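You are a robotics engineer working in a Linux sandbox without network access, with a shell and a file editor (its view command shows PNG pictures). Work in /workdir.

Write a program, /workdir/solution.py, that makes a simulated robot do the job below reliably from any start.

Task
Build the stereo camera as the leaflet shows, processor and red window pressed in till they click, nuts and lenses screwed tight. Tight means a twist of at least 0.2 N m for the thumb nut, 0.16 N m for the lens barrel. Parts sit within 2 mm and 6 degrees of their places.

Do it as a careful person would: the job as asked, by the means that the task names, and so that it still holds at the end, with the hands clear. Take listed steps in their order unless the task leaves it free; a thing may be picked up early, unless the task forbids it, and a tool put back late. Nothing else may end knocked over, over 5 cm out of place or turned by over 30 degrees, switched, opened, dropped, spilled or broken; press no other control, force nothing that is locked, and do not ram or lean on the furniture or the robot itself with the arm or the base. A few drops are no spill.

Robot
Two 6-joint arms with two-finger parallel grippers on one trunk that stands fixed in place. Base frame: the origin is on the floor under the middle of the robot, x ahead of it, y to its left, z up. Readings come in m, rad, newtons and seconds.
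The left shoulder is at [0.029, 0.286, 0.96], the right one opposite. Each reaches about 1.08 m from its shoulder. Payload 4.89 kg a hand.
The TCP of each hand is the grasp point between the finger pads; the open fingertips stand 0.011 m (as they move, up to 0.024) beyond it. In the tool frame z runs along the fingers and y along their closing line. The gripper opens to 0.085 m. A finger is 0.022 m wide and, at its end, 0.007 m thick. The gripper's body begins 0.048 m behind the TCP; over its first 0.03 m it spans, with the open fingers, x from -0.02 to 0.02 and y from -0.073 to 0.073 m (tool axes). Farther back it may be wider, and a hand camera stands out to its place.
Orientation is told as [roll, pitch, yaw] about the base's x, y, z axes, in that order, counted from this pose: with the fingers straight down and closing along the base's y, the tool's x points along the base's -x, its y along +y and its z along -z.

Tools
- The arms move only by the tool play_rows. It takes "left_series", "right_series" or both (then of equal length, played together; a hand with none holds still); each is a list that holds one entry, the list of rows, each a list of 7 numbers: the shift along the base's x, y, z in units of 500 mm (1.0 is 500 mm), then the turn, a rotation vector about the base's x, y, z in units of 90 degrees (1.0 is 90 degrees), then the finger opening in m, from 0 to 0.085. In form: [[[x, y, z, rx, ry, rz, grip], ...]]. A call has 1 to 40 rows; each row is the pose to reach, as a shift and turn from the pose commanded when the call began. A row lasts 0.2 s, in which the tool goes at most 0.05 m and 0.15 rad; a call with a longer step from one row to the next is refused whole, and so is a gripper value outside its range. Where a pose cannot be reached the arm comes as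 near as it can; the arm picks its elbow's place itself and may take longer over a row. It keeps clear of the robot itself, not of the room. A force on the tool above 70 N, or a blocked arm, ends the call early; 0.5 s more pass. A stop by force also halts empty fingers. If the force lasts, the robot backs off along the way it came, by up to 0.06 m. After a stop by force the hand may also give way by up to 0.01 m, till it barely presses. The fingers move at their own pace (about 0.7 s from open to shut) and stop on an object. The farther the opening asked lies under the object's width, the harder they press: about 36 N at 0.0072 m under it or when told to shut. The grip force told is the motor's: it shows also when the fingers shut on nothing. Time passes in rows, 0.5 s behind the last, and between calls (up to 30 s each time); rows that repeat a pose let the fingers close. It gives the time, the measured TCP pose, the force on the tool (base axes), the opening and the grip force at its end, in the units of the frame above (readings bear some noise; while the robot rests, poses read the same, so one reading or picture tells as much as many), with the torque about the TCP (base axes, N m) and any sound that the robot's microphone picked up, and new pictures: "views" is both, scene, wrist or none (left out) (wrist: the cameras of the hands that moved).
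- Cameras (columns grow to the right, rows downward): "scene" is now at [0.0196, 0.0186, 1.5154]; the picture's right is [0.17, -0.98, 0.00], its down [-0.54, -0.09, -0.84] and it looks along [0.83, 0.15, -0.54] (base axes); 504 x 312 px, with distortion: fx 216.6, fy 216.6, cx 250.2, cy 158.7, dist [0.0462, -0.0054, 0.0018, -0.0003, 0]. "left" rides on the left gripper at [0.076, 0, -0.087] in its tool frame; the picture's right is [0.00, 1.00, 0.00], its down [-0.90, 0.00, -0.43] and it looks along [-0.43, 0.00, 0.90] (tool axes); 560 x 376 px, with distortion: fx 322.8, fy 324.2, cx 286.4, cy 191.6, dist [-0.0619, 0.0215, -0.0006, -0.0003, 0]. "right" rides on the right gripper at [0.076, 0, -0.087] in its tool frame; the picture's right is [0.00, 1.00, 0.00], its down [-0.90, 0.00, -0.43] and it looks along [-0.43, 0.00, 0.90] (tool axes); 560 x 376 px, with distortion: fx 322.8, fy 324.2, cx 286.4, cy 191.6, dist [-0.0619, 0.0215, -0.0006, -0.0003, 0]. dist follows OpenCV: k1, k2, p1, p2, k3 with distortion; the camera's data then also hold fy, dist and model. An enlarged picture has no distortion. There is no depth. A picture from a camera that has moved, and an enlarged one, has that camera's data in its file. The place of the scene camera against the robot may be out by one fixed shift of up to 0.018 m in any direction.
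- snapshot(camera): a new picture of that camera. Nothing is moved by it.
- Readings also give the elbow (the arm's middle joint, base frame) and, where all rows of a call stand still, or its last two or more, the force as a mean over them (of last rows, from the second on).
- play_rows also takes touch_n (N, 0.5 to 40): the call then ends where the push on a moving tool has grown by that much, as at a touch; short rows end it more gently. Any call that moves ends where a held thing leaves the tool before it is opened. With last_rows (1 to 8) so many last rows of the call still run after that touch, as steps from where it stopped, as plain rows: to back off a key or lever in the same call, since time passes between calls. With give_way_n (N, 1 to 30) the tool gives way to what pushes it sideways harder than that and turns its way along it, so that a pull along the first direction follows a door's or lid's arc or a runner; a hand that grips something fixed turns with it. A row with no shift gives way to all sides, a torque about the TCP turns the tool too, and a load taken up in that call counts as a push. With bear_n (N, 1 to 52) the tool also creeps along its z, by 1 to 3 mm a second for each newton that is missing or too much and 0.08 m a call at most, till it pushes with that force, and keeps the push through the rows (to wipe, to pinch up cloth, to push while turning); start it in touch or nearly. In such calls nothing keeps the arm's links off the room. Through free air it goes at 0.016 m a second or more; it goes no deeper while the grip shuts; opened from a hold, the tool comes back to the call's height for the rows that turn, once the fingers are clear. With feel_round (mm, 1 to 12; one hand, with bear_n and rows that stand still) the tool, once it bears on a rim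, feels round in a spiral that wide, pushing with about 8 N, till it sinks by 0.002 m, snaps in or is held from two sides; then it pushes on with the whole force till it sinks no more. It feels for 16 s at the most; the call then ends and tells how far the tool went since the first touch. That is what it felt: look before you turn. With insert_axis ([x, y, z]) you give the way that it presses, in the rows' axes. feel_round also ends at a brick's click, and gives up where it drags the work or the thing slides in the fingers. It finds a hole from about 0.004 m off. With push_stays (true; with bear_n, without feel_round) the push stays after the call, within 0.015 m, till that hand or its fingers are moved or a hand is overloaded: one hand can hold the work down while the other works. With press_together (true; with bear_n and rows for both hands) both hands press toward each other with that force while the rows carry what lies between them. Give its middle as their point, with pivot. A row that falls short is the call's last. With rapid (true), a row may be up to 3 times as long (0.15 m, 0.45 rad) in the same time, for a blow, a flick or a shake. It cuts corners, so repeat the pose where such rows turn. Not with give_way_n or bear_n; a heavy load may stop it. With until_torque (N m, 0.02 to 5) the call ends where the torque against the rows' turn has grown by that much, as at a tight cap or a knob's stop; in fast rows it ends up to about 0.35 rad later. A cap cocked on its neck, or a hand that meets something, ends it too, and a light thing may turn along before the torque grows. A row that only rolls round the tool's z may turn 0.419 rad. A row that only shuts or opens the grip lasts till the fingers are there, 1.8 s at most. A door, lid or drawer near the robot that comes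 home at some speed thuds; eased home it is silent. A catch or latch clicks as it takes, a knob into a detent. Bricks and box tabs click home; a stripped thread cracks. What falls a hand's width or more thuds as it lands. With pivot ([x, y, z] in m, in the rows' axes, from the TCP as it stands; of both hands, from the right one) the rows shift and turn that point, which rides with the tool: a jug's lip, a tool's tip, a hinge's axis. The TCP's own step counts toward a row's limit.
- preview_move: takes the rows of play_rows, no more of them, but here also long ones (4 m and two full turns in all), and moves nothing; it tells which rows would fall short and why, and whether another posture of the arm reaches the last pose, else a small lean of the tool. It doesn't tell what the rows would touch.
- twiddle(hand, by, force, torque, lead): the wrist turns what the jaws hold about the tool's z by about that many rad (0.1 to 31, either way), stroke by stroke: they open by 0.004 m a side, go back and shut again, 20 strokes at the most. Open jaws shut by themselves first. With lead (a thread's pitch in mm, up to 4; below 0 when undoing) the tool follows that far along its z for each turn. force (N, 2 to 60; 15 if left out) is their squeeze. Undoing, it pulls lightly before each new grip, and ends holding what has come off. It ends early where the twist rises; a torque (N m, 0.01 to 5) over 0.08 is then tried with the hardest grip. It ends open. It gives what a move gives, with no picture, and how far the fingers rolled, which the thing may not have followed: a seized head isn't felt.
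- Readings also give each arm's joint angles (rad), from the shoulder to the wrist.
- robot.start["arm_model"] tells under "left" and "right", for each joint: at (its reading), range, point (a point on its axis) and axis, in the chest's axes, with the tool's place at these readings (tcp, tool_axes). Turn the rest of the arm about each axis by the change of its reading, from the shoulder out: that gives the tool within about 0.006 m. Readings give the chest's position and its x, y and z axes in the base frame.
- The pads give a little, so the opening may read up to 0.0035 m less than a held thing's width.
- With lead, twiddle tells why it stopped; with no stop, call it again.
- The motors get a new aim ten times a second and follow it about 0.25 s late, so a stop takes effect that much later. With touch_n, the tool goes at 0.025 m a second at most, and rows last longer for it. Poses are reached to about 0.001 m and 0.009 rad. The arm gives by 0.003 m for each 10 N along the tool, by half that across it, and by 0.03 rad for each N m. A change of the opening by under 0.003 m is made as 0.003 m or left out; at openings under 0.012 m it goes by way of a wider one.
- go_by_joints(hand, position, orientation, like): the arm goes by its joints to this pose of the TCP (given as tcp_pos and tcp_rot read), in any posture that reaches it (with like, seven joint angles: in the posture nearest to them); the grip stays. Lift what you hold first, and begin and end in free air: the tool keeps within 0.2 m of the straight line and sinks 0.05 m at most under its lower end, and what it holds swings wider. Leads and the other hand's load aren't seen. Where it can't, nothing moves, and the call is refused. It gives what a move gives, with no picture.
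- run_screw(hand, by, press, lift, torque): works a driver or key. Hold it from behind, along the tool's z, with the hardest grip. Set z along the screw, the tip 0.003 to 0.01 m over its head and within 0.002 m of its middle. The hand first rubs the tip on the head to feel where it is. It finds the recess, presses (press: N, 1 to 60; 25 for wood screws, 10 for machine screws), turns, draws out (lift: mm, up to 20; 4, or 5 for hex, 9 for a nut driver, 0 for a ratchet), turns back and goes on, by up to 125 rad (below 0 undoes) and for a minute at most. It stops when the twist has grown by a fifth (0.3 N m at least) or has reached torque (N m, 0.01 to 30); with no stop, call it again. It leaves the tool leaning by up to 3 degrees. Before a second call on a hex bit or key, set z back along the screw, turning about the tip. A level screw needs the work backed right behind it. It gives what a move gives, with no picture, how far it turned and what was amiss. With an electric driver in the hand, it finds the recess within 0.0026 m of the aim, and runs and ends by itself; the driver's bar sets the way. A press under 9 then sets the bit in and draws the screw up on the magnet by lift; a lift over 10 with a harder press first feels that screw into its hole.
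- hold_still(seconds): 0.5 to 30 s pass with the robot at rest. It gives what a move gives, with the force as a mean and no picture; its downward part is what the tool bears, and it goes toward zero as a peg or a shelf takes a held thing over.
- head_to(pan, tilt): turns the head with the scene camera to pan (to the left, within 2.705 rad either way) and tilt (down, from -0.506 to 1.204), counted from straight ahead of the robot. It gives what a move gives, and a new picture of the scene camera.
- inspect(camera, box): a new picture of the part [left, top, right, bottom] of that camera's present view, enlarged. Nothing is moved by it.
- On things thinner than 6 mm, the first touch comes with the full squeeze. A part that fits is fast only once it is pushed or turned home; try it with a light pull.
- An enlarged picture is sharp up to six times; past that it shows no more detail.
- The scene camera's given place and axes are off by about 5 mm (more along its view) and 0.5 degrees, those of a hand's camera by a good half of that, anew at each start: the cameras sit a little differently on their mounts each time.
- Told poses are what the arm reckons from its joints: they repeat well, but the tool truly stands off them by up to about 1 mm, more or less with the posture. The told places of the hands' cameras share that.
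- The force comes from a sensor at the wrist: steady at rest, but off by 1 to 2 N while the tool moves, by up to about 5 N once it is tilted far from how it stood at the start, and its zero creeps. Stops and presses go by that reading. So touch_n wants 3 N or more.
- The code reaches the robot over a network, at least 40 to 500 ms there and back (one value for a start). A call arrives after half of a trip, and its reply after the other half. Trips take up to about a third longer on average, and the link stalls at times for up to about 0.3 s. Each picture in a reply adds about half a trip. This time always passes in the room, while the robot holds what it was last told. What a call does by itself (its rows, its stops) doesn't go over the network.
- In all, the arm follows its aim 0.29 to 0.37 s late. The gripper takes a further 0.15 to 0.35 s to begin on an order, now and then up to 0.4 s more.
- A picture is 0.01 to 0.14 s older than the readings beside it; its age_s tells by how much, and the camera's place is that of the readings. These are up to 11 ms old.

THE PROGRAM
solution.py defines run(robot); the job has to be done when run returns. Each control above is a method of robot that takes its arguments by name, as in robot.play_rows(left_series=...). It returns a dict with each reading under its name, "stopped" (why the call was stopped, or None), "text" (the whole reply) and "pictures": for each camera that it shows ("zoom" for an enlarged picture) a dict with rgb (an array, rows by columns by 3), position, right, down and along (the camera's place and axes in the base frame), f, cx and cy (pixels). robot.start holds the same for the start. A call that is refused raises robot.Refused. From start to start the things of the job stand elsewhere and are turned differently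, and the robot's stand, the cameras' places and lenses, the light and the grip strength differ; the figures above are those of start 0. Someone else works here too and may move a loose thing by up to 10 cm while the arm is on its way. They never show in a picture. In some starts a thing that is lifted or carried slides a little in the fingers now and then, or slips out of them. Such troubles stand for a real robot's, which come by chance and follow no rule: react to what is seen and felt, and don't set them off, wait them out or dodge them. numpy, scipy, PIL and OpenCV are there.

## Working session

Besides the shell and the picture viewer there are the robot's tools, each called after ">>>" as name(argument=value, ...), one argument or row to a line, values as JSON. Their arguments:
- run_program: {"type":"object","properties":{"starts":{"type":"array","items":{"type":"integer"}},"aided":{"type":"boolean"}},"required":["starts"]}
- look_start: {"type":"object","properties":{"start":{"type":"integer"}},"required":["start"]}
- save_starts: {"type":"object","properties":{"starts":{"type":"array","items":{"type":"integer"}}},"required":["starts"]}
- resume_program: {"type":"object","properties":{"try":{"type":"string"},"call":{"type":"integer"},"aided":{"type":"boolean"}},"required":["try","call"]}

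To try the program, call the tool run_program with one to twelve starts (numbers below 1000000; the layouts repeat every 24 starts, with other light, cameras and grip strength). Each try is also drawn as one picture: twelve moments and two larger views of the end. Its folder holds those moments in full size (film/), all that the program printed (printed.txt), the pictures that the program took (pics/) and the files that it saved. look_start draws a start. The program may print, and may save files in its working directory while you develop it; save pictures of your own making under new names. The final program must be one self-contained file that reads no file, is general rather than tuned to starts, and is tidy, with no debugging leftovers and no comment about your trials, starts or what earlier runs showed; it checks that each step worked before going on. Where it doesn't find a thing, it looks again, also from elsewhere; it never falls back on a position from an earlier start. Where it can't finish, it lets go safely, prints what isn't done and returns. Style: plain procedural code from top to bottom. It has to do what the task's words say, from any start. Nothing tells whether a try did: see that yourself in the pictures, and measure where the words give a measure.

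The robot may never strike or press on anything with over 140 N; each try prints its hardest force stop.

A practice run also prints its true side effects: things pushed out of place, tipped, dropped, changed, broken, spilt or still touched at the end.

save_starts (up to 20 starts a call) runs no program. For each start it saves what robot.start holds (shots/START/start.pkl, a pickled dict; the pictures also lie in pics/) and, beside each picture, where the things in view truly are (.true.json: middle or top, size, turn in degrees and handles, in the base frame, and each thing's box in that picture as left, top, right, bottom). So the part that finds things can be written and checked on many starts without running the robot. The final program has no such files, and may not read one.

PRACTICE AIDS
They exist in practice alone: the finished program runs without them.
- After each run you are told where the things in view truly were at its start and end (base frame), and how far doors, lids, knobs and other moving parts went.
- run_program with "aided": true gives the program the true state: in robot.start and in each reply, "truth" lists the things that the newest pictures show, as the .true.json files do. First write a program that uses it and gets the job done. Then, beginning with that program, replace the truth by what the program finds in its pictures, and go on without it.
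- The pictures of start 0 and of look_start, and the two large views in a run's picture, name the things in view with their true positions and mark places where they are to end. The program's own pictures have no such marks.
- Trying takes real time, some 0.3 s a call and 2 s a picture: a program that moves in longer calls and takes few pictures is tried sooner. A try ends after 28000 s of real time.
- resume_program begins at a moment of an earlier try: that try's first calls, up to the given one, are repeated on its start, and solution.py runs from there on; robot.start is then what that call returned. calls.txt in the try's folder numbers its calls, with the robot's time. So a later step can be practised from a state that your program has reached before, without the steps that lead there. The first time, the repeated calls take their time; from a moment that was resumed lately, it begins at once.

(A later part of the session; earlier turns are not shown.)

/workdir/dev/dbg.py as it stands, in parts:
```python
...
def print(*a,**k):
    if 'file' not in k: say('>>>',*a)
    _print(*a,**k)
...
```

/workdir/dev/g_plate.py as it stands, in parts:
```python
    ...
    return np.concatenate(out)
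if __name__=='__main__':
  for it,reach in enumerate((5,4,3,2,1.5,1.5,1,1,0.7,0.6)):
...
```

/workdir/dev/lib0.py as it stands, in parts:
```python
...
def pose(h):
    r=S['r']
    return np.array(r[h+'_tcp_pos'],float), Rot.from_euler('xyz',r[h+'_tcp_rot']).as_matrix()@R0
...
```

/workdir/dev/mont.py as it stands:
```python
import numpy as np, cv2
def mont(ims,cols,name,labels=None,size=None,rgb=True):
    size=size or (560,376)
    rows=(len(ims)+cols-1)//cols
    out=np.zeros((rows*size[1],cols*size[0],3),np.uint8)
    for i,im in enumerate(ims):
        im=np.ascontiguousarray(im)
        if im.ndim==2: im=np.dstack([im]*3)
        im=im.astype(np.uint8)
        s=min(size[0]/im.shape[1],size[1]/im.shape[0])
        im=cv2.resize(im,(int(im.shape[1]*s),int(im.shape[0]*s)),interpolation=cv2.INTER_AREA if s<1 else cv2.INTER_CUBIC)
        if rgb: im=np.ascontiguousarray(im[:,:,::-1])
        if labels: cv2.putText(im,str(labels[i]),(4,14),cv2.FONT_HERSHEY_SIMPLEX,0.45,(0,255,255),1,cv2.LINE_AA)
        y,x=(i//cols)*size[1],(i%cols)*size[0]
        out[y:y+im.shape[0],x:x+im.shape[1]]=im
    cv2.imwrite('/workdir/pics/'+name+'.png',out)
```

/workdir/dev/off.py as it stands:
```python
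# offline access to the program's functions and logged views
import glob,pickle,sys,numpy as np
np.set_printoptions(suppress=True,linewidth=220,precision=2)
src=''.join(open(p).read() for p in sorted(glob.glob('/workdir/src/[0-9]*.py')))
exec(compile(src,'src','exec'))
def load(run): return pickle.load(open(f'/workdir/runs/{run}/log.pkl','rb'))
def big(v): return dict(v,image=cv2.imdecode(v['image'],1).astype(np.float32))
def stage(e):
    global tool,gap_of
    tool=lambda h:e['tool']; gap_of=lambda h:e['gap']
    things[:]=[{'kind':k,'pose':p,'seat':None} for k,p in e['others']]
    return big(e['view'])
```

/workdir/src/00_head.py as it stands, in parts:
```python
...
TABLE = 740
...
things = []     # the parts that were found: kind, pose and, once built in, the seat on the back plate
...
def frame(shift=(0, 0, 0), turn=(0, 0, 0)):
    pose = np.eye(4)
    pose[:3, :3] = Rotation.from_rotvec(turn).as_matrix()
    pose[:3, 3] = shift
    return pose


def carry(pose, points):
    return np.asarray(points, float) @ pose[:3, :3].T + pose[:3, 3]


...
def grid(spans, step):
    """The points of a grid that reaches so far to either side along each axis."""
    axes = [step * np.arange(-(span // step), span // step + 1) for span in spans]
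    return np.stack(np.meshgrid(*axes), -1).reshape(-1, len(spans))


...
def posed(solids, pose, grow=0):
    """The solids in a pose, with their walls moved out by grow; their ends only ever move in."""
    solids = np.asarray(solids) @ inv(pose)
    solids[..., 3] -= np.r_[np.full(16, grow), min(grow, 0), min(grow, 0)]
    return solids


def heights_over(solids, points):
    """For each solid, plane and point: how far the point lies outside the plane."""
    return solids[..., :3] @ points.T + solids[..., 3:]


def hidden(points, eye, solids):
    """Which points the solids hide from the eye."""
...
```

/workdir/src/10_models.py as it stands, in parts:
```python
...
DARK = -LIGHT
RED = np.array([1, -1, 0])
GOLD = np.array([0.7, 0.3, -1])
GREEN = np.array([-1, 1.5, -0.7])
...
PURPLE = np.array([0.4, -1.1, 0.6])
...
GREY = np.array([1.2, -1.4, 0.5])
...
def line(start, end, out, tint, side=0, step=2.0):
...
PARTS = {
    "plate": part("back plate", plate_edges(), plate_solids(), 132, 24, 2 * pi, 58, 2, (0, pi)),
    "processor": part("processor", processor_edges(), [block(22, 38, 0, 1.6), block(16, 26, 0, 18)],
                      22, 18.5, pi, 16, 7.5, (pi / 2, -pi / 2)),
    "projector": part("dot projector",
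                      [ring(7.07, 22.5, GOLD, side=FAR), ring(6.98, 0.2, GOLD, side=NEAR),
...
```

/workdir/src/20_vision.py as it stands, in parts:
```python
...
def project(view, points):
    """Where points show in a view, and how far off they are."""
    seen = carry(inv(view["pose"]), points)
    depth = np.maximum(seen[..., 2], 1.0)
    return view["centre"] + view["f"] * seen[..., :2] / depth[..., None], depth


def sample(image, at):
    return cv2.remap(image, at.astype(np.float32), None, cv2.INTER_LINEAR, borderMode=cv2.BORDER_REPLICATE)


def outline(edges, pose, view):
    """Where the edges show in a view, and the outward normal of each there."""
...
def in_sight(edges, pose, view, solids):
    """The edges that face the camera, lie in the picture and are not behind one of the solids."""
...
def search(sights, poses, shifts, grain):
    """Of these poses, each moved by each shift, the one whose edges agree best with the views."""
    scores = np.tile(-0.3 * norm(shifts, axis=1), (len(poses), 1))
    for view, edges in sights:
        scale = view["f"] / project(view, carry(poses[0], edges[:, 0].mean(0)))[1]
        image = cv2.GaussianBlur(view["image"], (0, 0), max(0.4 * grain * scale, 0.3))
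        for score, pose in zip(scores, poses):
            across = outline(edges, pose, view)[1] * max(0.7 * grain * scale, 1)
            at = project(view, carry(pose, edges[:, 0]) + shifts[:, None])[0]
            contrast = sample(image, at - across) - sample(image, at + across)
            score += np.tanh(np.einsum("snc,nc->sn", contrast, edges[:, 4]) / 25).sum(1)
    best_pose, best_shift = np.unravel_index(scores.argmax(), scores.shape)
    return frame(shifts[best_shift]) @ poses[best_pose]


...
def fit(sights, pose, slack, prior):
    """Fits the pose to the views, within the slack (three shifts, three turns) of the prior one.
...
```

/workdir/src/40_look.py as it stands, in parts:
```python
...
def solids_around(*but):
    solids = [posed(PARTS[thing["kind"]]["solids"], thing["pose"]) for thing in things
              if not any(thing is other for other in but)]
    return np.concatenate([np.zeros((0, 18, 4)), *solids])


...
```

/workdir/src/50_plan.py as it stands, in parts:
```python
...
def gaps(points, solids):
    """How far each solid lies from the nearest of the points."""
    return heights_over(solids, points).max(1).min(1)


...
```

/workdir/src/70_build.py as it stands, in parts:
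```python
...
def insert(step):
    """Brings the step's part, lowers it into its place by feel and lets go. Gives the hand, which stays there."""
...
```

>>> run_program(
  starts=[25,27,28,30,32,33],
  aided=true,
)

```text
start 25: the program ran to its end; ended at 303 s after 203 calls; force stops 0; side effects: none; picture: runs/032_start25/film.png
truly, at the start (base frame, m): back plate middle [0.824, 0.114, 0.752], turned -92.0 degrees; sensor board middle [0.69, 0.43, 0.747], turned 9.0 degrees; filter cell middle [0.729, 0.194, 0.747], turned 159.0 degrees; sensor board middle [0.851, -0.348, 0.747], turned 51.0 degrees; filter cell middle [0.951, 0.18, 0.747], turned -95.0 degrees; dot projector middle [0.786, -0.075, 0.752], turned -148.0 degrees; front cover middle [0.987, -0.105, 0.757], turned 82.0 degrees; processor module middle [0.879, 0.302, 0.749], turned -22.0 degrees; thumb nut middle [1.026, 0.198, 0.747], turned -89.0 degrees; thumb nut middle [0.738, -0.195, 0.747], turned -108.0 degrees; projector window middle [0.711, -0.121, 0.748], turned -135.0 degrees; lens barrel middle [0.837, 0.474, 0.756], turned -33.0 degrees; lens barrel middle [0.706, 0.07, 0.756], turned 74.0 degrees
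truly, at the end (base frame, m): back plate middle [0.824, 0.114, 0.752], turned -92.0 degrees; sensor board middle [0.873, 0.187, 0.752], turned -2.0 degrees; filter cell middle [0.925, 0.06, 0.747], turned 148.0 degrees; sensor board middle [0.851, -0.348, 0.747], turned 51.0 degrees; filter cell middle [0.951, 0.18, 0.747], turned -95.0 degrees; dot projector middle [0.891, -0.048, 0.747], turned 105.0 degrees; front cover middle [0.987, -0.105, 0.757], turned 82.0 degrees; processor module middle [0.8, 0.155, 0.763], turned -35.0 degrees; thumb nut middle [0.969, 0.223, 0.747], turned -127.0 degrees; thumb nut middle [0.716, -0.201, 0.753], turned -79.0 degrees; projector window middle [0.151, -0.079, 0.056], turned 144.0 degrees; lens barrel middle [0.872, 0.485, 0.756], turned -115.0 degrees; lens barrel middle [0.704, 0.072, 0.756], turned 82.0 degrees
Setback the lens barrel slipped out of the fingers

start 27: the program ran to its end; ended at 416 s after 233 calls; force stops 0; side effects: none; picture: runs/032_start27/film.png
truly, at the start (base frame, m): back plate middle [0.795, 0.145, 0.752], turned -90.0 degrees; sensor board middle [0.677, 0.44, 0.747], turned 17.0 degrees; filter cell middle [0.989, 0.306, 0.747], turned -62.0 degrees; sensor board middle [0.691, 0.167, 0.747], turned 3.0 degrees; filter cell middle [0.711, 0.027, 0.747], turned -72.0 degrees; dot projector middle [0.765, -0.109, 0.752], turned -92.0 degrees; front cover middle [0.949, 0.121, 0.757], turned 91.0 degrees; processor module middle [0.859, 0.23, 0.749], turned -12.0 degrees; thumb nut middle [0.763, 0.432, 0.747], turned -146.0 degrees; thumb nut middle [0.679, 0.088, 0.747], turned -37.0 degrees; projector window middle [0.877, -0.073, 0.748], turned -173.0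 degrees; lens barrel middle [0.747, 0.506, 0.756], turned 140.0 degrees; lens barrel middle [0.771, -0.179, 0.756], turned 130.0 degrees
truly, at the end (base frame, m): back plate middle [0.795, 0.145, 0.752], turned -90.0 degrees; sensor board middle [0.792, 0.192, 0.762], turned 14.0 degrees; filter cell middle [0.989, 0.306, 0.747], turned -62.0 degrees; sensor board middle [0.741, 0.102, 0.747], turned -1.0 degrees; filter cell middle [0.673, 0.003, 0.749], turned -107.0 degrees; dot projector middle [0.739, -0.124, 0.752], turned -102.0 degrees; front cover middle [0.949, 0.121, 0.757], turned 91.0 degrees; processor module middle [0.862, 0.262, 0.749], turned -20.0 degrees; thumb nut middle [0.695, 0.396, 0.747], turned 98.0 degrees; thumb nut middle [0.656, 0.074, 0.747], turned -32.0 degrees; lens barrel middle [0.739, 0.506, 0.756], turned 104.0 degrees; lens barrel middle [0.808, -0.172, 0.756], turned 62.0 degrees; wooden sleeve middle [0.815, 0.795, 0.808], turned -90.0 degrees

start 28: the program ran to its end; ended at 426 s after 283 calls; force stops 0; side effects: sh projector on the floor; picture: runs/032_start28/film.png
truly, at the start (base frame, m): back plate middle [0.798, 0.115, 0.752], turned -96.0 degrees; sensor board middle [0.689, 0.239, 0.747], turned 164.0 degrees; filter cell middle [0.724, 0.182, 0.747], turned 113.0 degrees; sensor board middle [0.658, -0.148, 0.747], turned -152.0 degrees; filter cell middle [0.892, -0.193, 0.747], turned -105.0 degrees; dot projector middle [0.617, 0.035, 0.752], turned -36.0 degrees; front cover middle [0.919, 0.263, 0.757], turned 77.0 degrees; processor module middle [0.632, 0.467, 0.749], turned 15.0 degrees; thumb nut middle [0.737, 0.302, 0.747], turned 31.0 degrees; thumb nut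 middle [0.737, -0.152, 0.747], turned -162.0 degrees; projector window middle [0.784, -0.105, 0.748], turned 137.0 degrees; lens barrel middle [0.798, 0.306, 0.756], turned 54.0 degrees; lens barrel middle [0.922, 0.01, 0.756], turned 143.0 degrees
truly, at the end (base frame, m): back plate middle [0.798, 0.115, 0.752], turned -96.0 degrees; sensor board middle [0.655, 0.239, 0.747], turned 163.0 degrees; filter cell middle [0.765, 0.065, 0.757], turned 99.0 degrees; sensor board middle [0.627, -0.128, 0.747], turned -140.0 degrees; filter cell middle [0.771, -0.182, 0.747], turned -93.0 degrees; dot projector middle [0.921, -0.407, 0.007], turned 26.0 degrees; front cover middle [0.919, 0.263, 0.757], turned 77.0 degrees; processor module middle [0.817, 0.106, 0.764], turned 13.0 degrees; thumb nut middle [0.692, 0.302, 0.747], turned 46.0 degrees; thumb nut middle [0.676, -0.16, 0.753], turned -75.0 degrees; projector window middle [0.789, -0.101, 0.748], turned 80.0 degrees; lens barrel middle [0.836, 0.307, 0.756], turned 128.0 degrees; lens barrel middle [0.9, 0.017, 0.756], turned 135.0 degrees; wooden sleeve middle [0.815, 0.795, 0.808], turned -90.0 degrees

start 30: the program ran to its end; ended at 366 s after 236 calls; force stops 0; side effects: sh nut1 on the floor; picture: runs/032_start30/film.png
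truly, at the start (base frame, m): back plate middle [0.783, 0.018, 0.752], turned -88.0 degrees; sensor board middle [0.651, 0.042, 0.747], turned 81.0 degrees; filter cell middle [0.679, -0.034, 0.747], turned 136.0 degrees; sensor board middle [0.905, -0.154, 0.747], turned -175.0 degrees; filter cell middle [0.64, -0.336, 0.747], turned -24.0 degrees; dot projector middle [0.902, -0.246, 0.752], turned 157.0 degrees; front cover middle [0.924, 0.094, 0.757], turned 102.0 degrees; processor module middle [0.661, 0.202, 0.749], turned 20.0 degrees; thumb nut middle [0.783, 0.342, 0.747], turned 54.0 degrees; thumb nut middle [0.683, -0.246, 0.747], turned 68.0 degrees; projector window middle [0.651, -0.156, 0.748], turned 137.0 degrees; lens barrel middle [0.916, 0.268, 0.756], turned -84.0 degrees; lens barrel middle [0.748, -0.191, 0.756], turned -23.0 degrees
truly, at the end (base frame, m): back plate middle [0.783, 0.018, 0.752], turned -88.0 degrees; sensor board middle [0.798, -0.017, 0.763], turned 81.0 degrees; filter cell middle [0.618, -0.001, 0.747], turned -27.0 degrees; sensor board middle [0.743, 0.084, 0.755], turned -176.0 degrees; filter cell middle [0.696, 0.011, 0.747], turned -65.0 degrees; dot projector middle [0.998, -0.245, 0.747], turned 91.0 degrees; front cover middle [0.924, 0.094, 0.757], turned 102.0 degrees; processor module middle [0.674, 0.164, 0.749], turned 42.0 degrees; thumb nut middle [0.685, 0.345, 0.747], turned 113.0 degrees; thumb nut middle [0.258, -0.224, 0.007], turned -64.0 degrees; projector window middle [0.716, -0.092, 0.748], turned 136.0 degrees; lens barrel middle [0.921, 0.269, 0.756], turned -101.0 degrees; lens barrel middle [0.729, -0.162, 0.756], turned -77.0 degrees; wooden sleeve middle [0.815, 0.745, 0.808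], turned -90.0 degrees
Setback the red window is not where it was

start 32: the program ran to its end; ended at 360 s after 231 calls; force stops 0; side effects: none; picture: runs/032_start32/film.png
truly, at the start (base frame, m): back plate middle [0.792, 0.059, 0.752], turned 88.0 degrees; sensor board middle [0.796, 0.304, 0.747], turned 91.0 degrees; filter cell middle [0.782, 0.248, 0.747], turned -80.0 degrees; sensor board middle [0.712, 0.049, 0.747], turned -76.0 degrees; filter cell middle [0.932, -0.123, 0.747], turned 160.0 degrees; dot projector middle [0.761, -0.114, 0.752], turned -24.0 degrees; front cover middle [0.965, 0.091, 0.757], turned -69.0 degrees; processor module middle [0.897, 0.279, 0.749], turned 116.0 degrees; thumb nut middle [0.86, 0.164, 0.747], turned 69.0 degrees; thumb nut middle [0.873, -0.124, 0.747], turned -145.0 degrees; projector window middle [0.817, -0.293, 0.748], turned 47.0 degrees; lens barrel middle [0.77, 0.415, 0.756], turned 31.0 degrees; lens barrel middle [0.714, -0.063, 0.756], turned 150.0 degrees
truly, at the end (base frame, m): back plate middle [0.792, 0.059, 0.752], turned 88.0 degrees; sensor board middle [0.785, 0.111, 0.761], turned 88.0 degrees; filter cell middle [0.715, 0.07, 0.747], turned -40.0 degrees; sensor board middle [0.685, 0.031, 0.747], turned -61.0 degrees; filter cell middle [0.932, -0.123, 0.747], turned 160.0 degrees; front cover middle [0.965, 0.091, 0.757], turned -69.0 degrees; processor module middle [0.865, 0.264, 0.749], turned 117.0 degrees; thumb nut middle [0.835, 0.169, 0.749], turned 60.0 degrees; projector window middle [0.799, -0.295, 0.751], turned 83.0 degrees; lens barrel middle [0.768, 0.429, 0.756], turned -74.0 degrees; lens barrel middle [0.723, -0.038, 0.756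], turned 64.0 degrees; wooden sleeve middle [0.865, 0.695, 0.808], turned -90.0 degrees

start 33: the program ran to its end; ended at 401 s after 246 calls; force stops 0; side effects: sh nut1 on the floor; picture: runs/032_start33/film.png
truly, at the start (base frame, m): back plate middle [0.741, 0.107, 0.752], turned 108.0 degrees; sensor board middle [0.658, 0.349, 0.747], turned 149.0 degrees; filter cell middle [0.707, -0.108, 0.747], turned 146.0 degrees; sensor board middle [0.716, -0.256, 0.747], turned 27.0 degrees; filter cell middle [0.762, -0.065, 0.747], turned 15.0 degrees; dot projector middle [0.687, -0.168, 0.752], turned -116.0 degrees; front cover middle [0.943, 0.31, 0.757], turned -71.0 degrees; processor module middle [0.799, 0.437, 0.749], turned 163.0 degrees; thumb nut middle [0.744, 0.393, 0.747], turned -108.0 degrees; thumb nut middle [0.634, 0.072, 0.747], turned 158.0 degrees; projector window middle [0.853, -0.178, 0.748], turned 58.0 degrees; lens barrel middle [0.727, 0.298, 0.756], turned 163.0 degrees; lens barrel middle [0.964, 0.127, 0.756], turned 47.0 degrees
truly, at the end (base frame, m): back plate middle [0.741, 0.107, 0.752], turned 108.0 degrees; sensor board middle [0.694, 0.131, 0.755], turned 135.0 degrees; sensor board middle [0.684, -0.256, 0.747], turned 39.0 degrees; front cover middle [0.943, 0.31, 0.757], turned -71.0 degrees; processor module middle [0.764, 0.054, 0.762], turned -31.0 degrees; thumb nut middle [0.723, 0.387, 0.753], turned -77.0 degrees; thumb nut middle [0.46, 0.015, 0.007], turned 91.0 degrees; lens barrel middle [0.761, 0.302, 0.756], turned 22.0 degrees; lens barrel middle [0.947, 0.136, 0.756], turned 57.0 degrees; wooden sleeve middle [0.815, 0.745, 0.808], turned -90.0 degrees
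```

```bash
cd /workdir && cat > dev/e6.py <<'E'
import sys,pickle,cv2,numpy as np,glob
sys.path.insert(0,'/workdir/dev')
from mont import mont
ims=[];names=[]
for d in sys.argv[1:]:
  for i,e in enumerate(pickle.load(open(f'/workdir/runs/{d}/drops.pkl','rb'))):
    im=cv2.imdecode(e['views'][1][0]['image'],1); ims.append(im[:,:,::-1]); names.append(f"{d[-2:]}.{i} {e['kind']}")
mont(ims,6,'m1',names,size=(330,222),rgb=False)
E
python3 dev/e6.py 032_start25 032_start27 032_start28; cp pics/m1.png pics/m2.png; python3 dev/e6.py 032_start30 032_start32 032_start33
```

```text
(no output)
```

View /workdir/pics/m2.png

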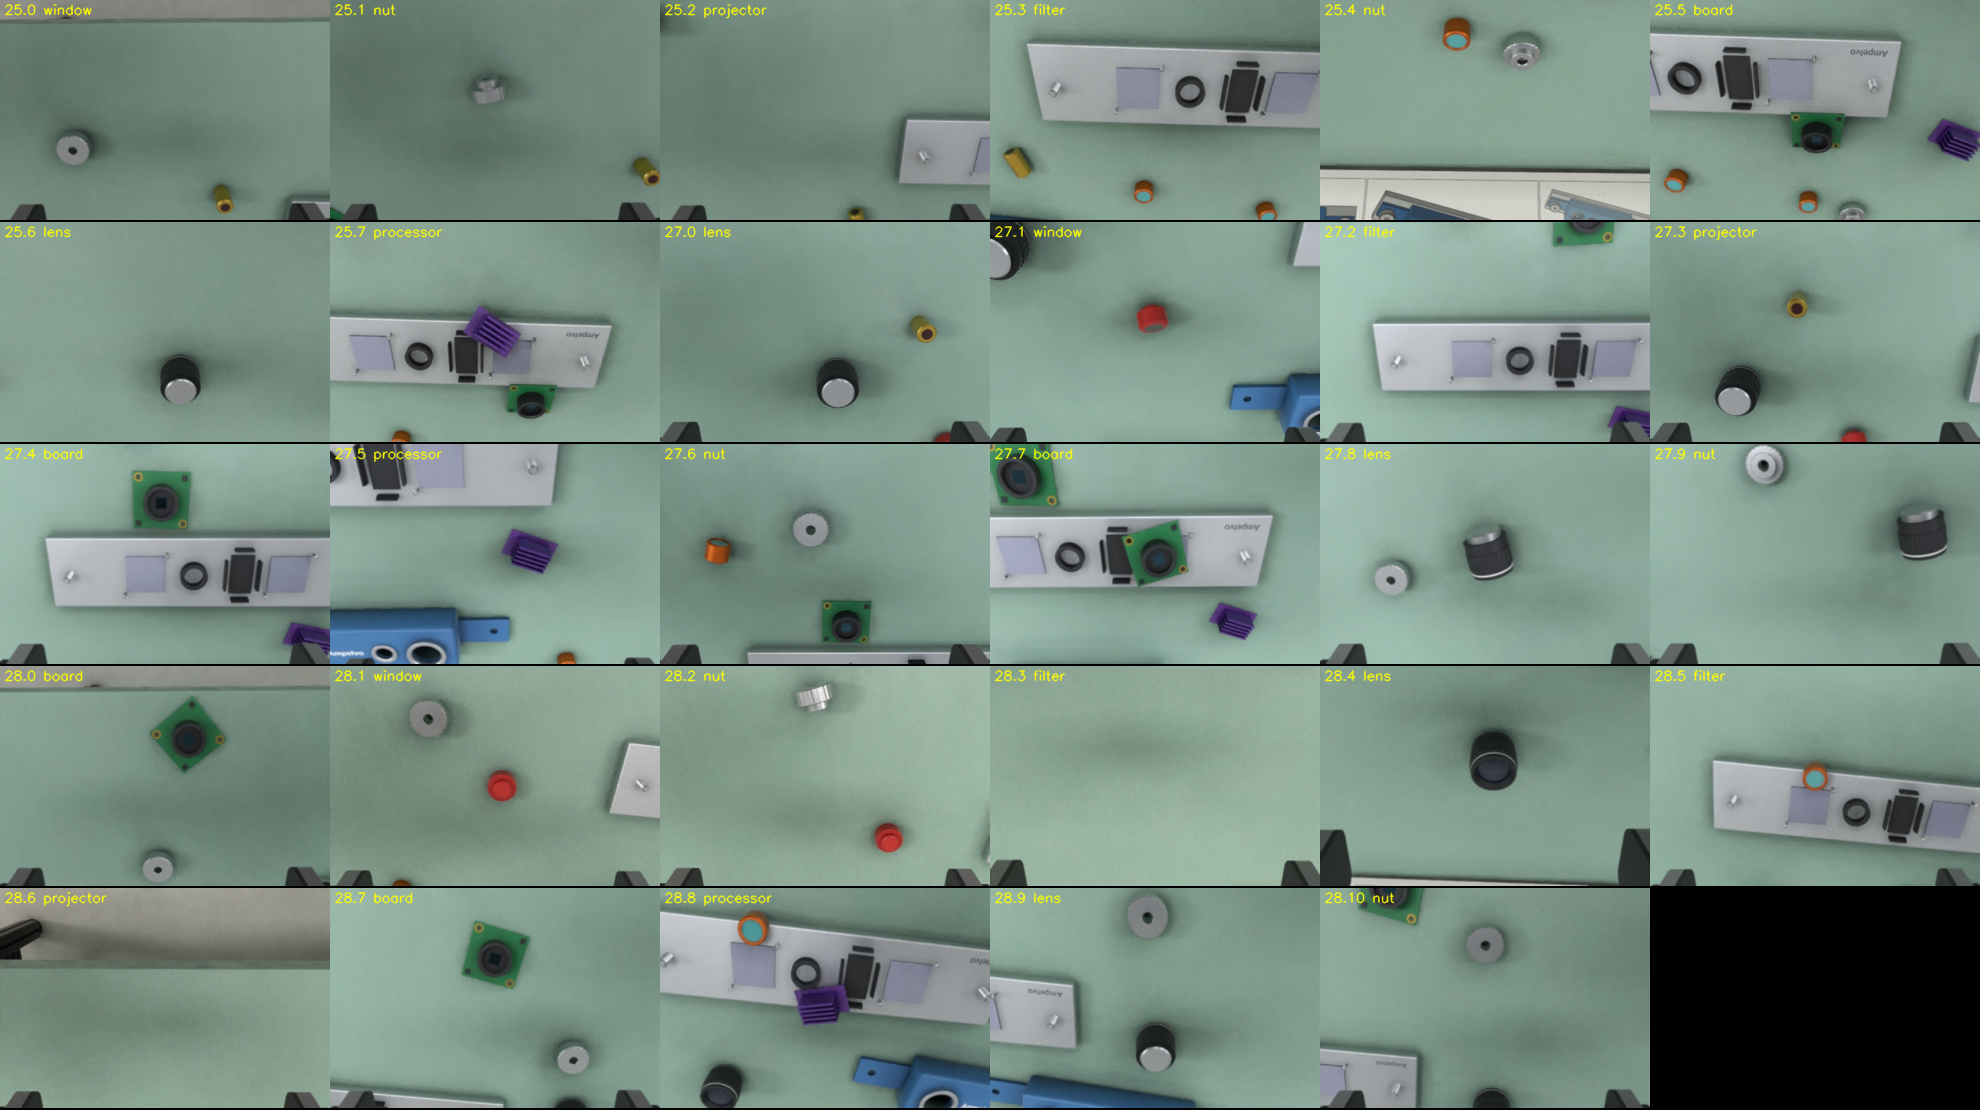

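View /workdir/pics/m1.png

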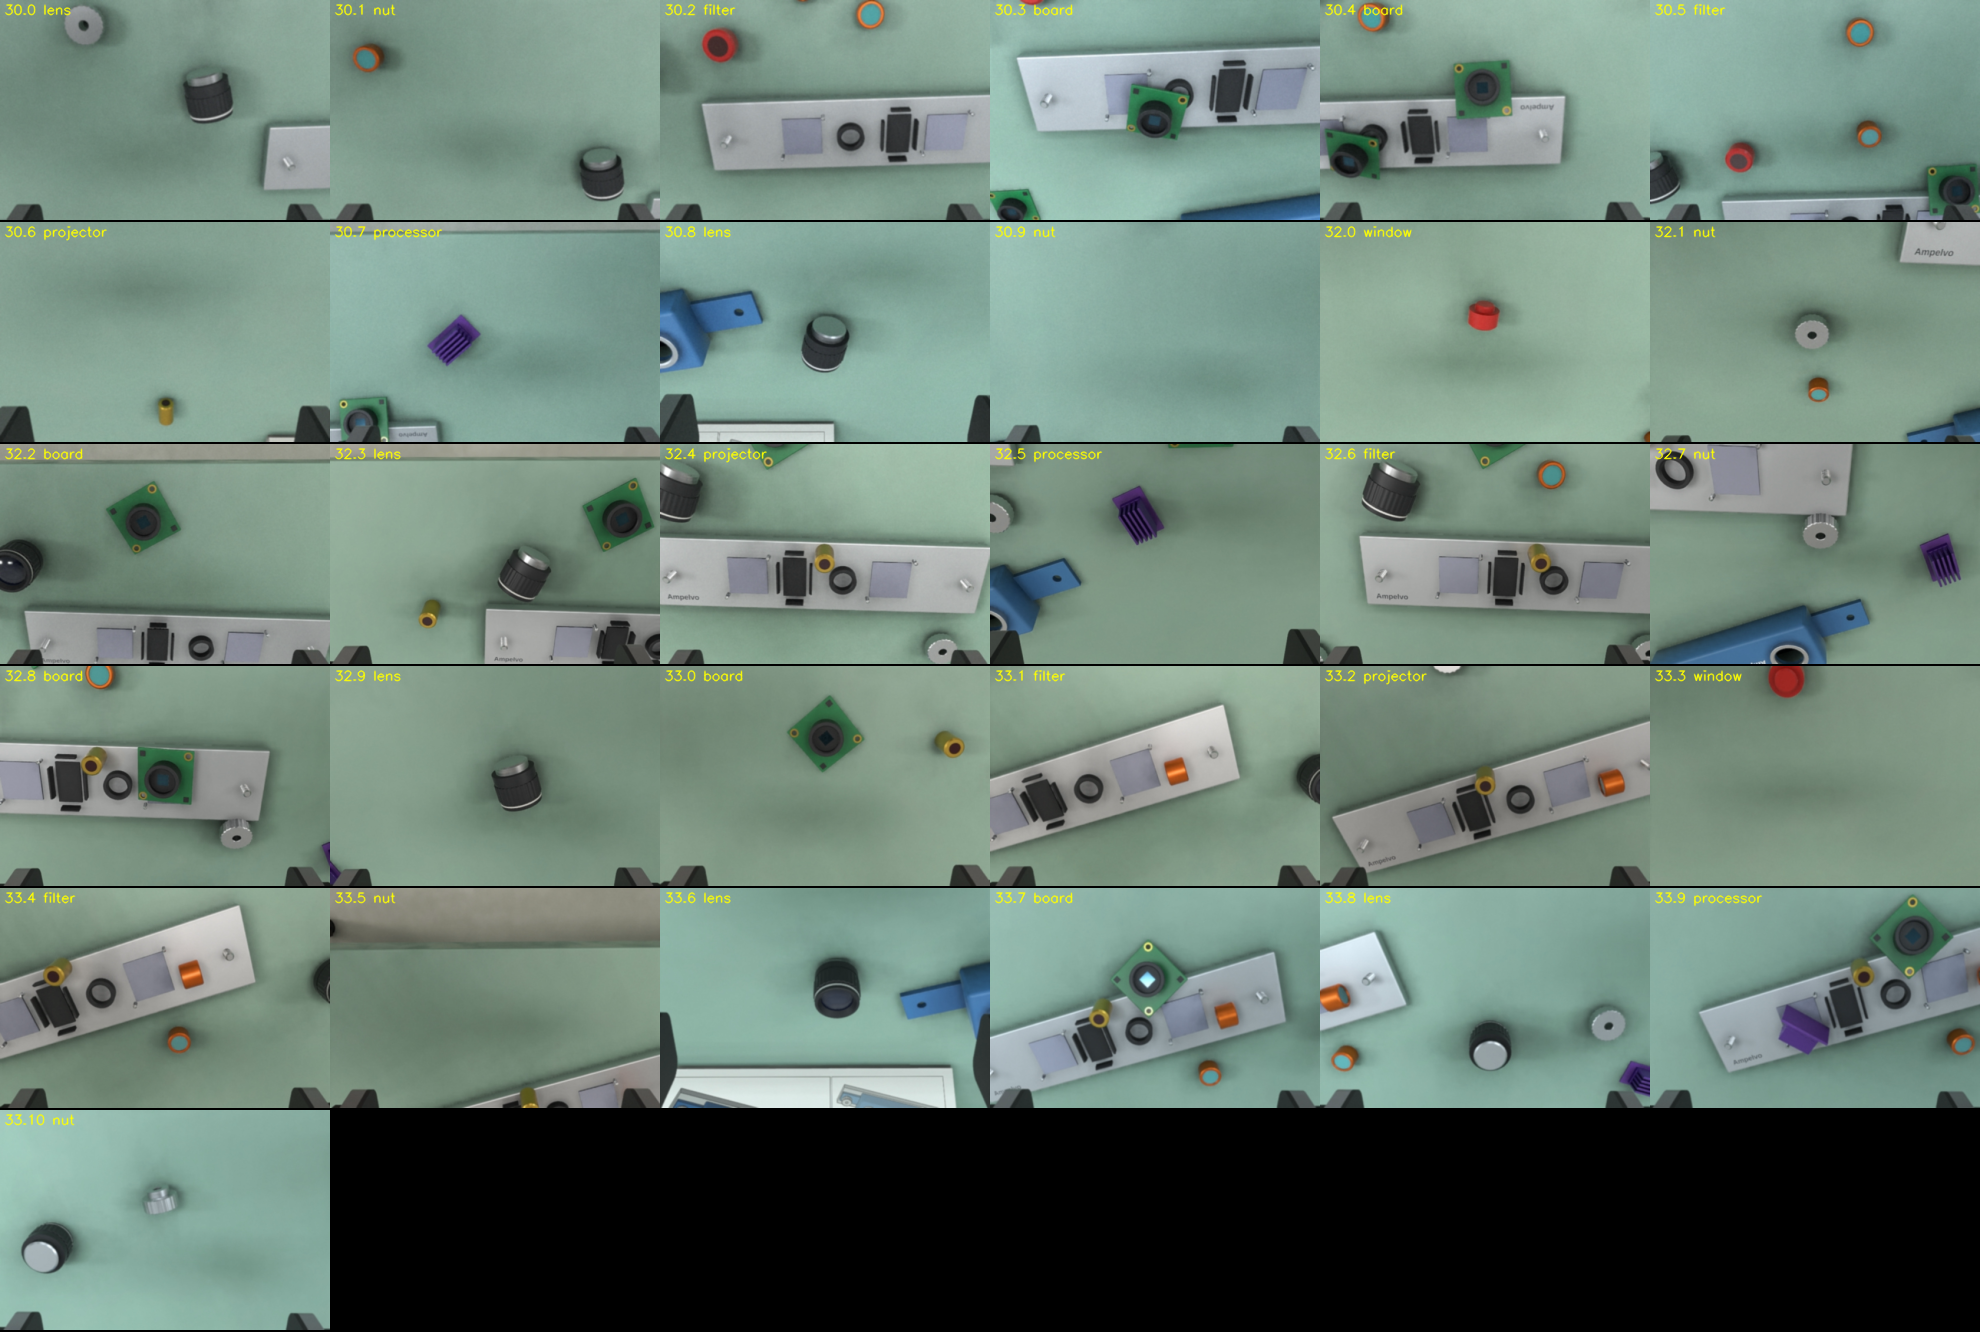

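```bash
cd /workdir && cat > dev/e7.py <<'E'
exec(open('/workdir/dev/off.py').read())
sys.path.insert(0,'/workdir/dev')
from mont import mont
ims=[];names=[];seen=set()
for d in sorted(glob.glob('/workdir/runs/032_*')):
  for i,e in enumerate(pickle.load(open(f'{d}/drops.pkl','rb'))):
    for t in e['truth']:
        if t.get('tilt',0)>60 and t['name'][:4] in('filt','dot ','proj','proc'):
            c=1000*np.array(t['centre']); key=(d,t['name'],*(c//20))
            if key in seen: continue
            for v,_ in e['views'][1:2]:
                v=big(v); p=project(v,c)[0]
                if 40<p[0]<520 and 40<p[1]<336:
                    seen.add(key); x,y=p.astype(int); ims.append(v['image'][y-40:y+40,x-40:x+40,::-1].astype(np.uint8)); names.append(f"{d[-2:]}.{i} {t['name'][:6]} {t['tilt']}")
mont(ims,6,'m1',names,size=(260,260),rgb=False)
E
python3 dev/e7.py; grep -h drop runs/032_*/trace.txt | sed -E 's/\[[^]]*\]//; s/\[[0-9 .-]*\]//' | cut -c1-110 | head -60
```

```text
 drop window False  [('projector', 151, -79, 56, 144, 39)]
 drop nut False  [('projector', 151, -79, 56, 144, 39), ('thumb nut', 716, -201, 753, -79, 90)]
 drop projector False  [('projector', 151, -79, 56, 144, 39), ('thumb nut', 716, -201, 753, -79, 90), ('dot pr
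 drop filter True  [('back plat', 824, 114, 752, -92, 0), ('projector', 151, -79, 56, 144, 39), ('thumb nut', 
 drop nut False  [('projector', 151, -79, 56, 144, 39), ('thumb nut', 716, -201, 753, -79, 90), ('dot proje', 
 drop board True  [('projector', 151, -79, 56, 144, 39), ('thumb nut', 716, -201, 753, -79, 90), ('dot proje',
 drop lens False  [('projector', 151, -79, 56, 144, 39), ('thumb nut', 716, -201, 753, -79, 90), ('dot proje',
 drop processor True  [('back plat', 824, 114, 752, -92, 0), ('projector', 151, -79, 56, 144, 39), ('thumb nut
 drop lens False  [('lens barr', 808, -172, 756, 62, 180)]
 drop window False  [('lens barr', 808, -172, 756, 62, 180), ('projector', 862, -78, 750, 171, 39)]
 drop filter True  [('back plat', 795, 145, 752, -90, 0), ('lens barr', 808, -172, 756, 62, 180), ('projector'
 drop projector False  [('lens barr', 808, -172, 756, 62, 180), ('projector', 862, -78, 750, 171, 39), ('filte
 drop board True  [('back plat', 795, 145, 752, -90, 0), ('lens barr', 808, -172, 756, 62, 180), ('projector',
 drop processor False  [('lens barr', 808, -172, 756, 62, 180), ('projector', 862, -78, 750, 171, 39), ('filte
 drop nut False  [('lens barr', 808, -172, 756, 62, 180), ('projector', 862, -78, 750, 171, 39), ('filter ce',
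 drop board True  [('back plat', 795, 145, 752, -90, 0), ('lens barr', 808, -172, 756, 62, 180), ('projector',
 drop lens False  [('lens barr', 808, -172, 756, 62, 180), ('projector', 862, -78, 750, 171, 39), ('filter ce'
 drop nut False  [('lens barr', 808, -172, 756, 62, 180), ('projector', 862, -78, 750, 171, 39), ('filter ce',
 drop board False  [('sensor bo', 627, -128, 747, -140, 0)]
 drop window False  [('projector', 789, -101, 748, 80, 180)]
 drop nut False  [('projector', 789, -101, 748, 80, 180), ('thumb nut', 676, -160, 753, -75, 90)]
 drop filter False  [('projector', 789, -101, 748, 80, 180), ('thumb nut', 676, -160, 753, -75, 90)]
 drop lens False  [('projector', 789, -101, 748, 80, 180), ('thumb nut', 676, -160, 753, -75, 90), ('lens barr
 drop filter True  [('back plat', 798, 115, 752, -96, 0), ('projector', 789, -101, 748, 80, 180), ('thumb nut'
 drop projector False  [('projector', 789, -101, 748, 80, 180), ('thumb nut', 676, -160, 753, -75, 90), ('dot 
 drop board False  [('projector', 789, -101, 748, 80, 180), ('thumb nut', 676, -160, 753, -75, 90), ('dot proj
 drop processor True  [('back plat', 798, 115, 752, -96, 0), ('projector', 789, -101, 748, 80, 180), ('thumb n
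 drop lens False  [('thumb nut', 737, 302, 747, 31, 0), ('projector', 789, -101, 748, 80, 180), ('thumb nut', 
 drop nut False  [('projector', 789, -101, 748, 80, 180), ('thumb nut', 676, -160, 753, -75, 90), ('dot proje'
 drop lens False  [('lens barr', 729, -162, 756, -77, 90)]
 drop nut False  [('lens barr', 729, -162, 756, -77, 90)]
 drop filter True  [('back plat', 783, 18, 752, -88, 0), ('lens barr', 729, -162, 756, -77, 90), ('filter ce',
 drop board True  [('back plat', 783, 18, 752, -88, 0), ('lens barr', 729, -162, 756, -77, 90), ('filter ce', 
 drop board True  [('lens barr', 729, -162, 756, -77, 90), ('filter ce', 696, 11, 747, -65, 180), ('sensor bo'
 drop filter False  [('lens barr', 729, -162, 756, -77, 90), ('filter ce', 696, 11, 747, -65, 180), ('sensor b
 drop projector False  [('lens barr', 729, -162, 756, -77, 90), ('filter ce', 696, 11, 747, -65, 180), ('senso
 drop processor False  [('lens barr', 729, -162, 756, -77, 90), ('filter ce', 696, 11, 747, -65, 180), ('senso
 drop lens False  [('lens barr', 921, 269, 756, -101, 90), ('lens barr', 729, -162, 756, -77, 90), ('filter ce
 drop nut False  [('lens barr', 921, 269, 756, -101, 90), ('lens barr', 729, -162, 756, -77, 90), ('filter ce'
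 drop window False  [('projector', 799, -295, 751, 83, 90)]
 drop nut False  [('projector', 799, -295, 751, 83, 90), ('thumb nut', 869, -128, 747, -158, 0)]
 drop board False  [('projector', 799, -295, 751, 83, 90), ('sensor bo', 685, 31, 747, -61, 0)]
 drop lens False  [('projector', 799, -295, 751, 83, 90), ('lens barr', 723, -38, 756, 64, 90)]
 drop projector True  [('back plat', 792, 59, 752, 88, 0), ('projector', 799, -295, 751, 83, 90), ('lens barr'
 drop processor False  [('projector', 799, -295, 751, 83, 90), ('lens barr', 723, -38, 756, 64, 90), ('process
 drop filter True  [('back plat', 792, 59, 752, 88, 0), ('projector', 799, -295, 751, 83, 90), ('lens barr', 7
 drop nut False  [('projector', 799, -295, 751, 83, 90), ('lens barr', 723, -38, 756, 64, 90), ('thumb nut', 8
 drop board True  [('back plat', 792, 59, 752, 88, 0), ('projector', 799, -295, 751, 83, 90), ('lens barr', 72
 drop lens False  [('projector', 799, -295, 751, 83, 90), ('lens barr', 723, -38, 756, 64, 90), ('thumb nut', 
 drop board False  [('sensor bo', 684, -256, 747, 39, 0)]
 drop filter True  [('filter ce', 721, 189, 759, -163, 90)]
 drop projector True  [('back plat', 741, 107, 752, 108, 0), ('filter ce', 721, 189, 759, -163, 90), ('dot pro
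 drop window False  [('filter ce', 721, 189, 759, -163, 90), ('projector', 782, -198, 748, 157, 180)]
 drop filter True  [('filter ce', 721, 189, 759, -163, 90), ('projector', 782, -198, 748, 157, 180), ('filter 
 drop nut False  [('filter ce', 721, 189, 759, -163, 90), ('projector', 782, -198, 748, 157, 180), ('filter ce
 drop lens False  [('filter ce', 721, 189, 759, -163, 90), ('projector', 782, -198, 748, 157, 180), ('filter c
 drop board True  [('back plat', 741, 107, 752, 108, 0), ('filter ce', 721, 189, 759, -163, 90), ('dot proje',
 drop lens False  [('filter ce', 721, 189, 759, -163, 90), ('projector', 782, -198, 748, 157, 180), ('filter c
 drop processor True  [('back plat', 741, 107, 752, 108, 0), ('filter ce', 721, 189, 759, -163, 90), ('dot pro
 drop nut False  [('filter ce', 721, 189, 759, -163, 90), ('projector', 782, -198, 748, 157, 180), ('filter ce
```

View /workdir/pics/m1.png

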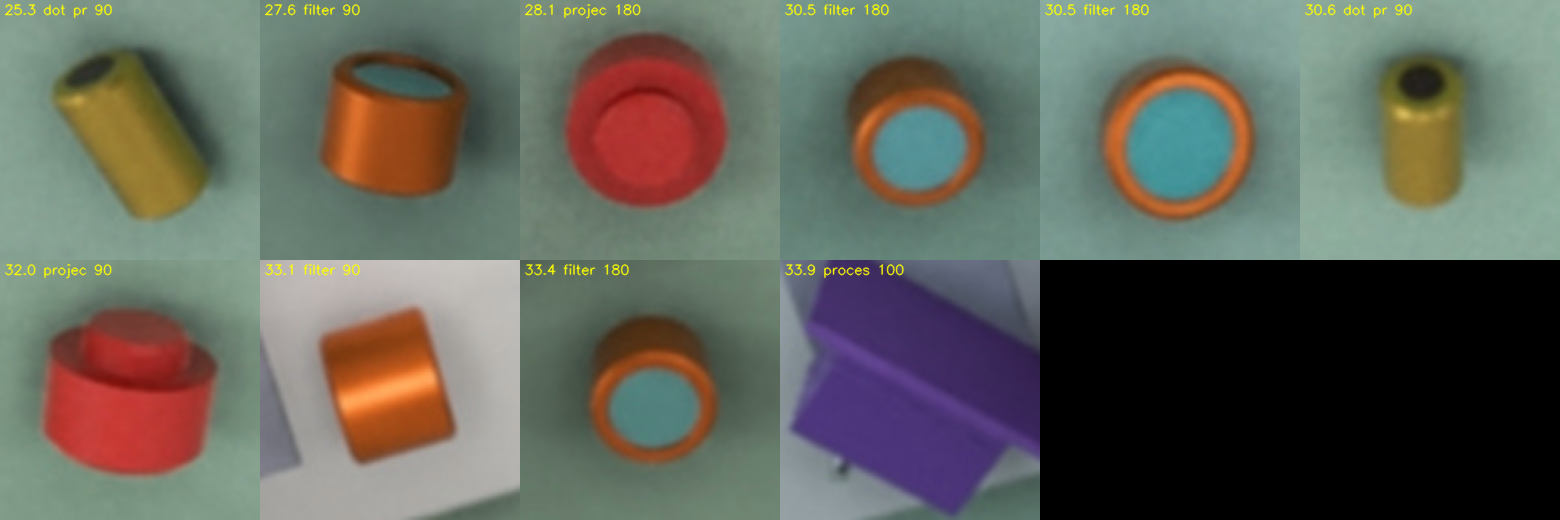

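```bash
cd /workdir && export OMP_NUM_THREADS=1 OPENBLAS_NUM_THREADS=1 && cat > dev/t_fall.py <<'E'
exec(open('/workdir/dev/off.py').read())
import time
sys.path.insert(0,'/workdir/dev')
from mont import mont
TINTS={'processor':[PURPLE]*2,'projector':[GOLD],'board':[GREEN,DARK],'filter':[RED],'nut':[GREY]*2,'window':[RED]*2,'lens':[GREY,DARK,DARK]}
def creases(kind):
    rows=[];other=[]
    for solid,tint in zip(PARTS[kind]['solids'],TINTS[kind]):
        pairs=np.stack([solid[:16],np.roll(solid[:16],-1,0)],1)
        corners=np.linalg.solve(pairs[...,:2],-pairs[...,3:])[...,0]
        high,low=-solid[16,3],solid[17,3]
        for i in range(16):
            a,b=corners[i-1],corners[i]
            for s,e,j in (((*a,high),(*b,high),16),((*a,low),(*b,low),17),((*b,low),(*b,high),(i+1)%16)):
                if norm(np.subtract(s,e))>1:
                    l=line(s,e,solid[i,:3]+solid[j,:3],tint,step=2.5); l[:,3]=solid[i,:3]; rows.append(l); other.append(np.tile(solid[j,:3],(len(l),1)))
    return np.concatenate(rows),np.concatenate(other)
CRE={k:creases(k) for k in TINTS}
def contour(kind,pose,view):
    e,o=CRE[kind]; eye=carry(inv(pose),view['pose'][:3,3]); rays=eye-e[:,0]
    e=e[(np.sum(rays*e[:,3],1)>0)!=(np.sum(rays*o,1)>0)].copy(); e[:,3]=0
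    e=e[~hidden(eye+2*(e[:,0]-eye),eye,posed(PARTS[kind]['solids'],np.eye(4),-0.7))]
    m=PARTS[kind]['edges']; marks=m[np.sum(m[:,0]*m[:,2],1)<-1]
    return np.concatenate([e,marks])
def sights_of(kind,pose,views,solids):
    own=posed(PARTS[kind]['solids'],pose,-0.7)
    return [(v,in_sight(contour(kind,pose,v),pose,v,np.concatenate([own,solids]))) for v in views]
def search2(sights,pose,shifts,grain):
    score=np.zeros(len(shifts))
    for view,edges in sights:
        if not len(edges): continue
        scale=view['f']/project(view,pose[:3,3])[1]
        across=outline(edges,pose,view)[1]*max(0.7*grain*scale,1)
        at=project(view,carry(pose,edges[:,0])+shifts[:,None])[0]
        contrast=sample(view['blur'],at-across)-sample(view['blur'],at+across)
        score+=np.tanh(np.einsum('snc,nc->sn',contrast,edges[:,4])/25).sum(1)
    n=sum(len(e) for _,e in sights)
    return score.max()/(n+10),frame(shifts[score.argmax()])@pose
def seek(kind,views,place):
    model=PARTS[kind]; solids=solids_around()
    tint=TINTS[kind][-1] if kind!='board' else GREEN
    points=grid((90,90,32),4)+[*place[:2],TABLE+38]
    points=points[heights_over(solids,points).max(1).min(0)>3]
    votes=[]
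    for v in views:
        s=0.45*model['radius']*v['f']/project(v,(*place[:2],TABLE))[1]; t=(v['image']@tint).astype(np.float32)
        votes.append(sample(cv2.GaussianBlur(t,(0,0),s)-cv2.GaussianBlur(t,(0,0),3*s),project(v,points[:,None])[0])[:,0])
        v['blur']=cv2.GaussianBlur(v['image'],(0,0),2.0)
    votes=np.min(votes,0); out=[]
    mid=frame(-model['height']/2*Z)
    for _ in range(3):
        p=points[votes.argmax()]; vv=votes.max(); votes[norm(points-p,axis=1)<model['radius']+5]=-99
        near=solids[gaps(p[None],solids)<50]
        poses=[frame(p,az*Z)@frame(turn=tilt*Y)@frame(turn=spin*Z)@mid for tilt in np.arange(3 if kind=='board' else 7)*pi/6 for az in np.linspace(0,2*pi,max(1,round(12*np.sin(tilt))),endpoint=False) for spin in np.arange(0,model['period'] or 0.1,pi/6)]
        tried=sorted((search2(sights_of(kind,q,views,near),q,grid((6,6,9),3),3) for q in poses),key=lambda t:-t[0])[:5]
        res=[]
        for sc,q in tried:
            for _ in range(2):
                S=sights_of(kind,q,views,near)
                if min(len(e) for _,e in S)<8: share=0;break
                q,share=fit(S,q,(5,5,5,0.3,0.3,0.3 if model['period'] else 1e-4),q)
            res.append((share,sc,vv,q,sum(len(e) for _,e in S)))
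        out.append(sorted(res,key=lambda r:-r[0]))
    return out
NAMES={'processor':'processor','projector':'dot','board':'sensor','filter':'filter','nut':'thumb','window':'projector w','lens':'lens'}
if __name__=='__main__':
  ims=[];names=[]
  for d in sys.argv[1:]:
    for i,e in enumerate(pickle.load(open(f'/workdir/runs/{d}/drops.pkl','rb'))):
        things[:]=e['things']; kind=e['kind']; views=[big(v) for v,_ in e['views']]
        tr=[t for t in e['truth'] if t['name'].startswith(NAMES[kind]) and not any(norm(1000*np.array(t['centre'][:2])-o['pose'][:2,3])<8 for o in things)]
        t0=time.time(); out=seek(kind,views,e['at'])
        txt=[]
        for res in out:
            share,sc,vv,q,n=res[0]; c=carry(q,PARTS[kind]['height']/2*Z); tilt=np.degrees(np.arccos(np.clip(q[2,2],-1,1)))
            m=[(norm(c-1000*np.array(t['centre'])),t.get('tilt',0)) for t in tr]; m=min(m) if m else (999,0)
            alt=max([r[0] for r in res if r[3][:3,2]@q[:3,2]<0.8]+[0])
            txt.append('v%3.0f s%.2f sh%.2f/%.2f n%3d t%3.0f %s'%(vv,sc,share,alt,n,tilt,'OK %.1f t%3d'%m if m[0]<8 else '--'))
        print(d[-2:],i,'%-9s'%kind,'%.0fs'%(time.time()-t0),' | '.join(txt),[(int(norm(1000*np.array(t['centre'][:2])-e['at'][:2]))) for t in tr],flush=True)
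E
(python3 dev/t_fall.py 032_start25 032_start27 032_start28 > /tmp/a.txt &  python3 dev/t_fall.py 032_start30 032_start32 032_start33 > /tmp/b.txt; wait); cat /tmp/a.txt /tmp/b.txt
```

```text
Traceback (most recent call last):
  File "/workdir/dev/t_fall.py", line 72, in <module>
    t0=time.time(); out=seek(kind,views,e['at'])
                        ~~~~^^^^^^^^^^^^^^^^^^^^
  File "/workdir/dev/t_fall.py", line 47, in seek
    votes.append(sample(cv2.GaussianBlur(t,(0,0),s)-cv2.GaussianBlur(t,(0,0),3*s),project(v,points[:,None])[0])[:,0])
                 ~~~~~~^^^^^^^^^^^^^^^^^^^^^^^^^^^^^^^^^^^^^^^^^^^^^^^^^^^^^^^^^^^^^^^^^^^^^^^^^^^^^^^^^^^^^^^^
  File "src", line 293, in sample
cv2.error: OpenCV(4.12.0) /io/opencv/modules/imgproc/src/imgwarp.cpp:1713: error: (-215:Assertion failed) dst.cols < SHRT_MAX && dst.rows < SHRT_MAX && src.cols < SHRT_MAX && src.rows < SHRT_MAX in function 'remap'

Traceback (most recent call last):
  File "/workdir/dev/t_fall.py", line 72, in <module>
    t0=time.time(); out=seek(kind,views,e['at'])
                        ~~~~^^^^^^^^^^^^^^^^^^^^
  File "/workdir/dev/t_fall.py", line 47, in seek
    votes.append(sample(cv2.GaussianBlur(t,(0,0),s)-cv2.GaussianBlur(t,(0,0),3*s),project(v,points[:,None])[0])[:,0])
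                 ~~~~~~^^^^^^^^^^^^^^^^^^^^^^^^^^^^^^^^^^^^^^^^^^^^^^^^^^^^^^^^^^^^^^^^^^^^^^^^^^^^^^^^^^^^^^^^
  File "src", line 293, in sample
cv2.error: OpenCV(4.12.0) /io/opencv/modules/imgproc/src/imgwarp.cpp:1713: error: (-215:Assertion failed) dst.cols < SHRT_MAX && dst.rows < SHRT_MAX && src.cols < SHRT_MAX && src.rows < SHRT_MAX in function 'remap'
```

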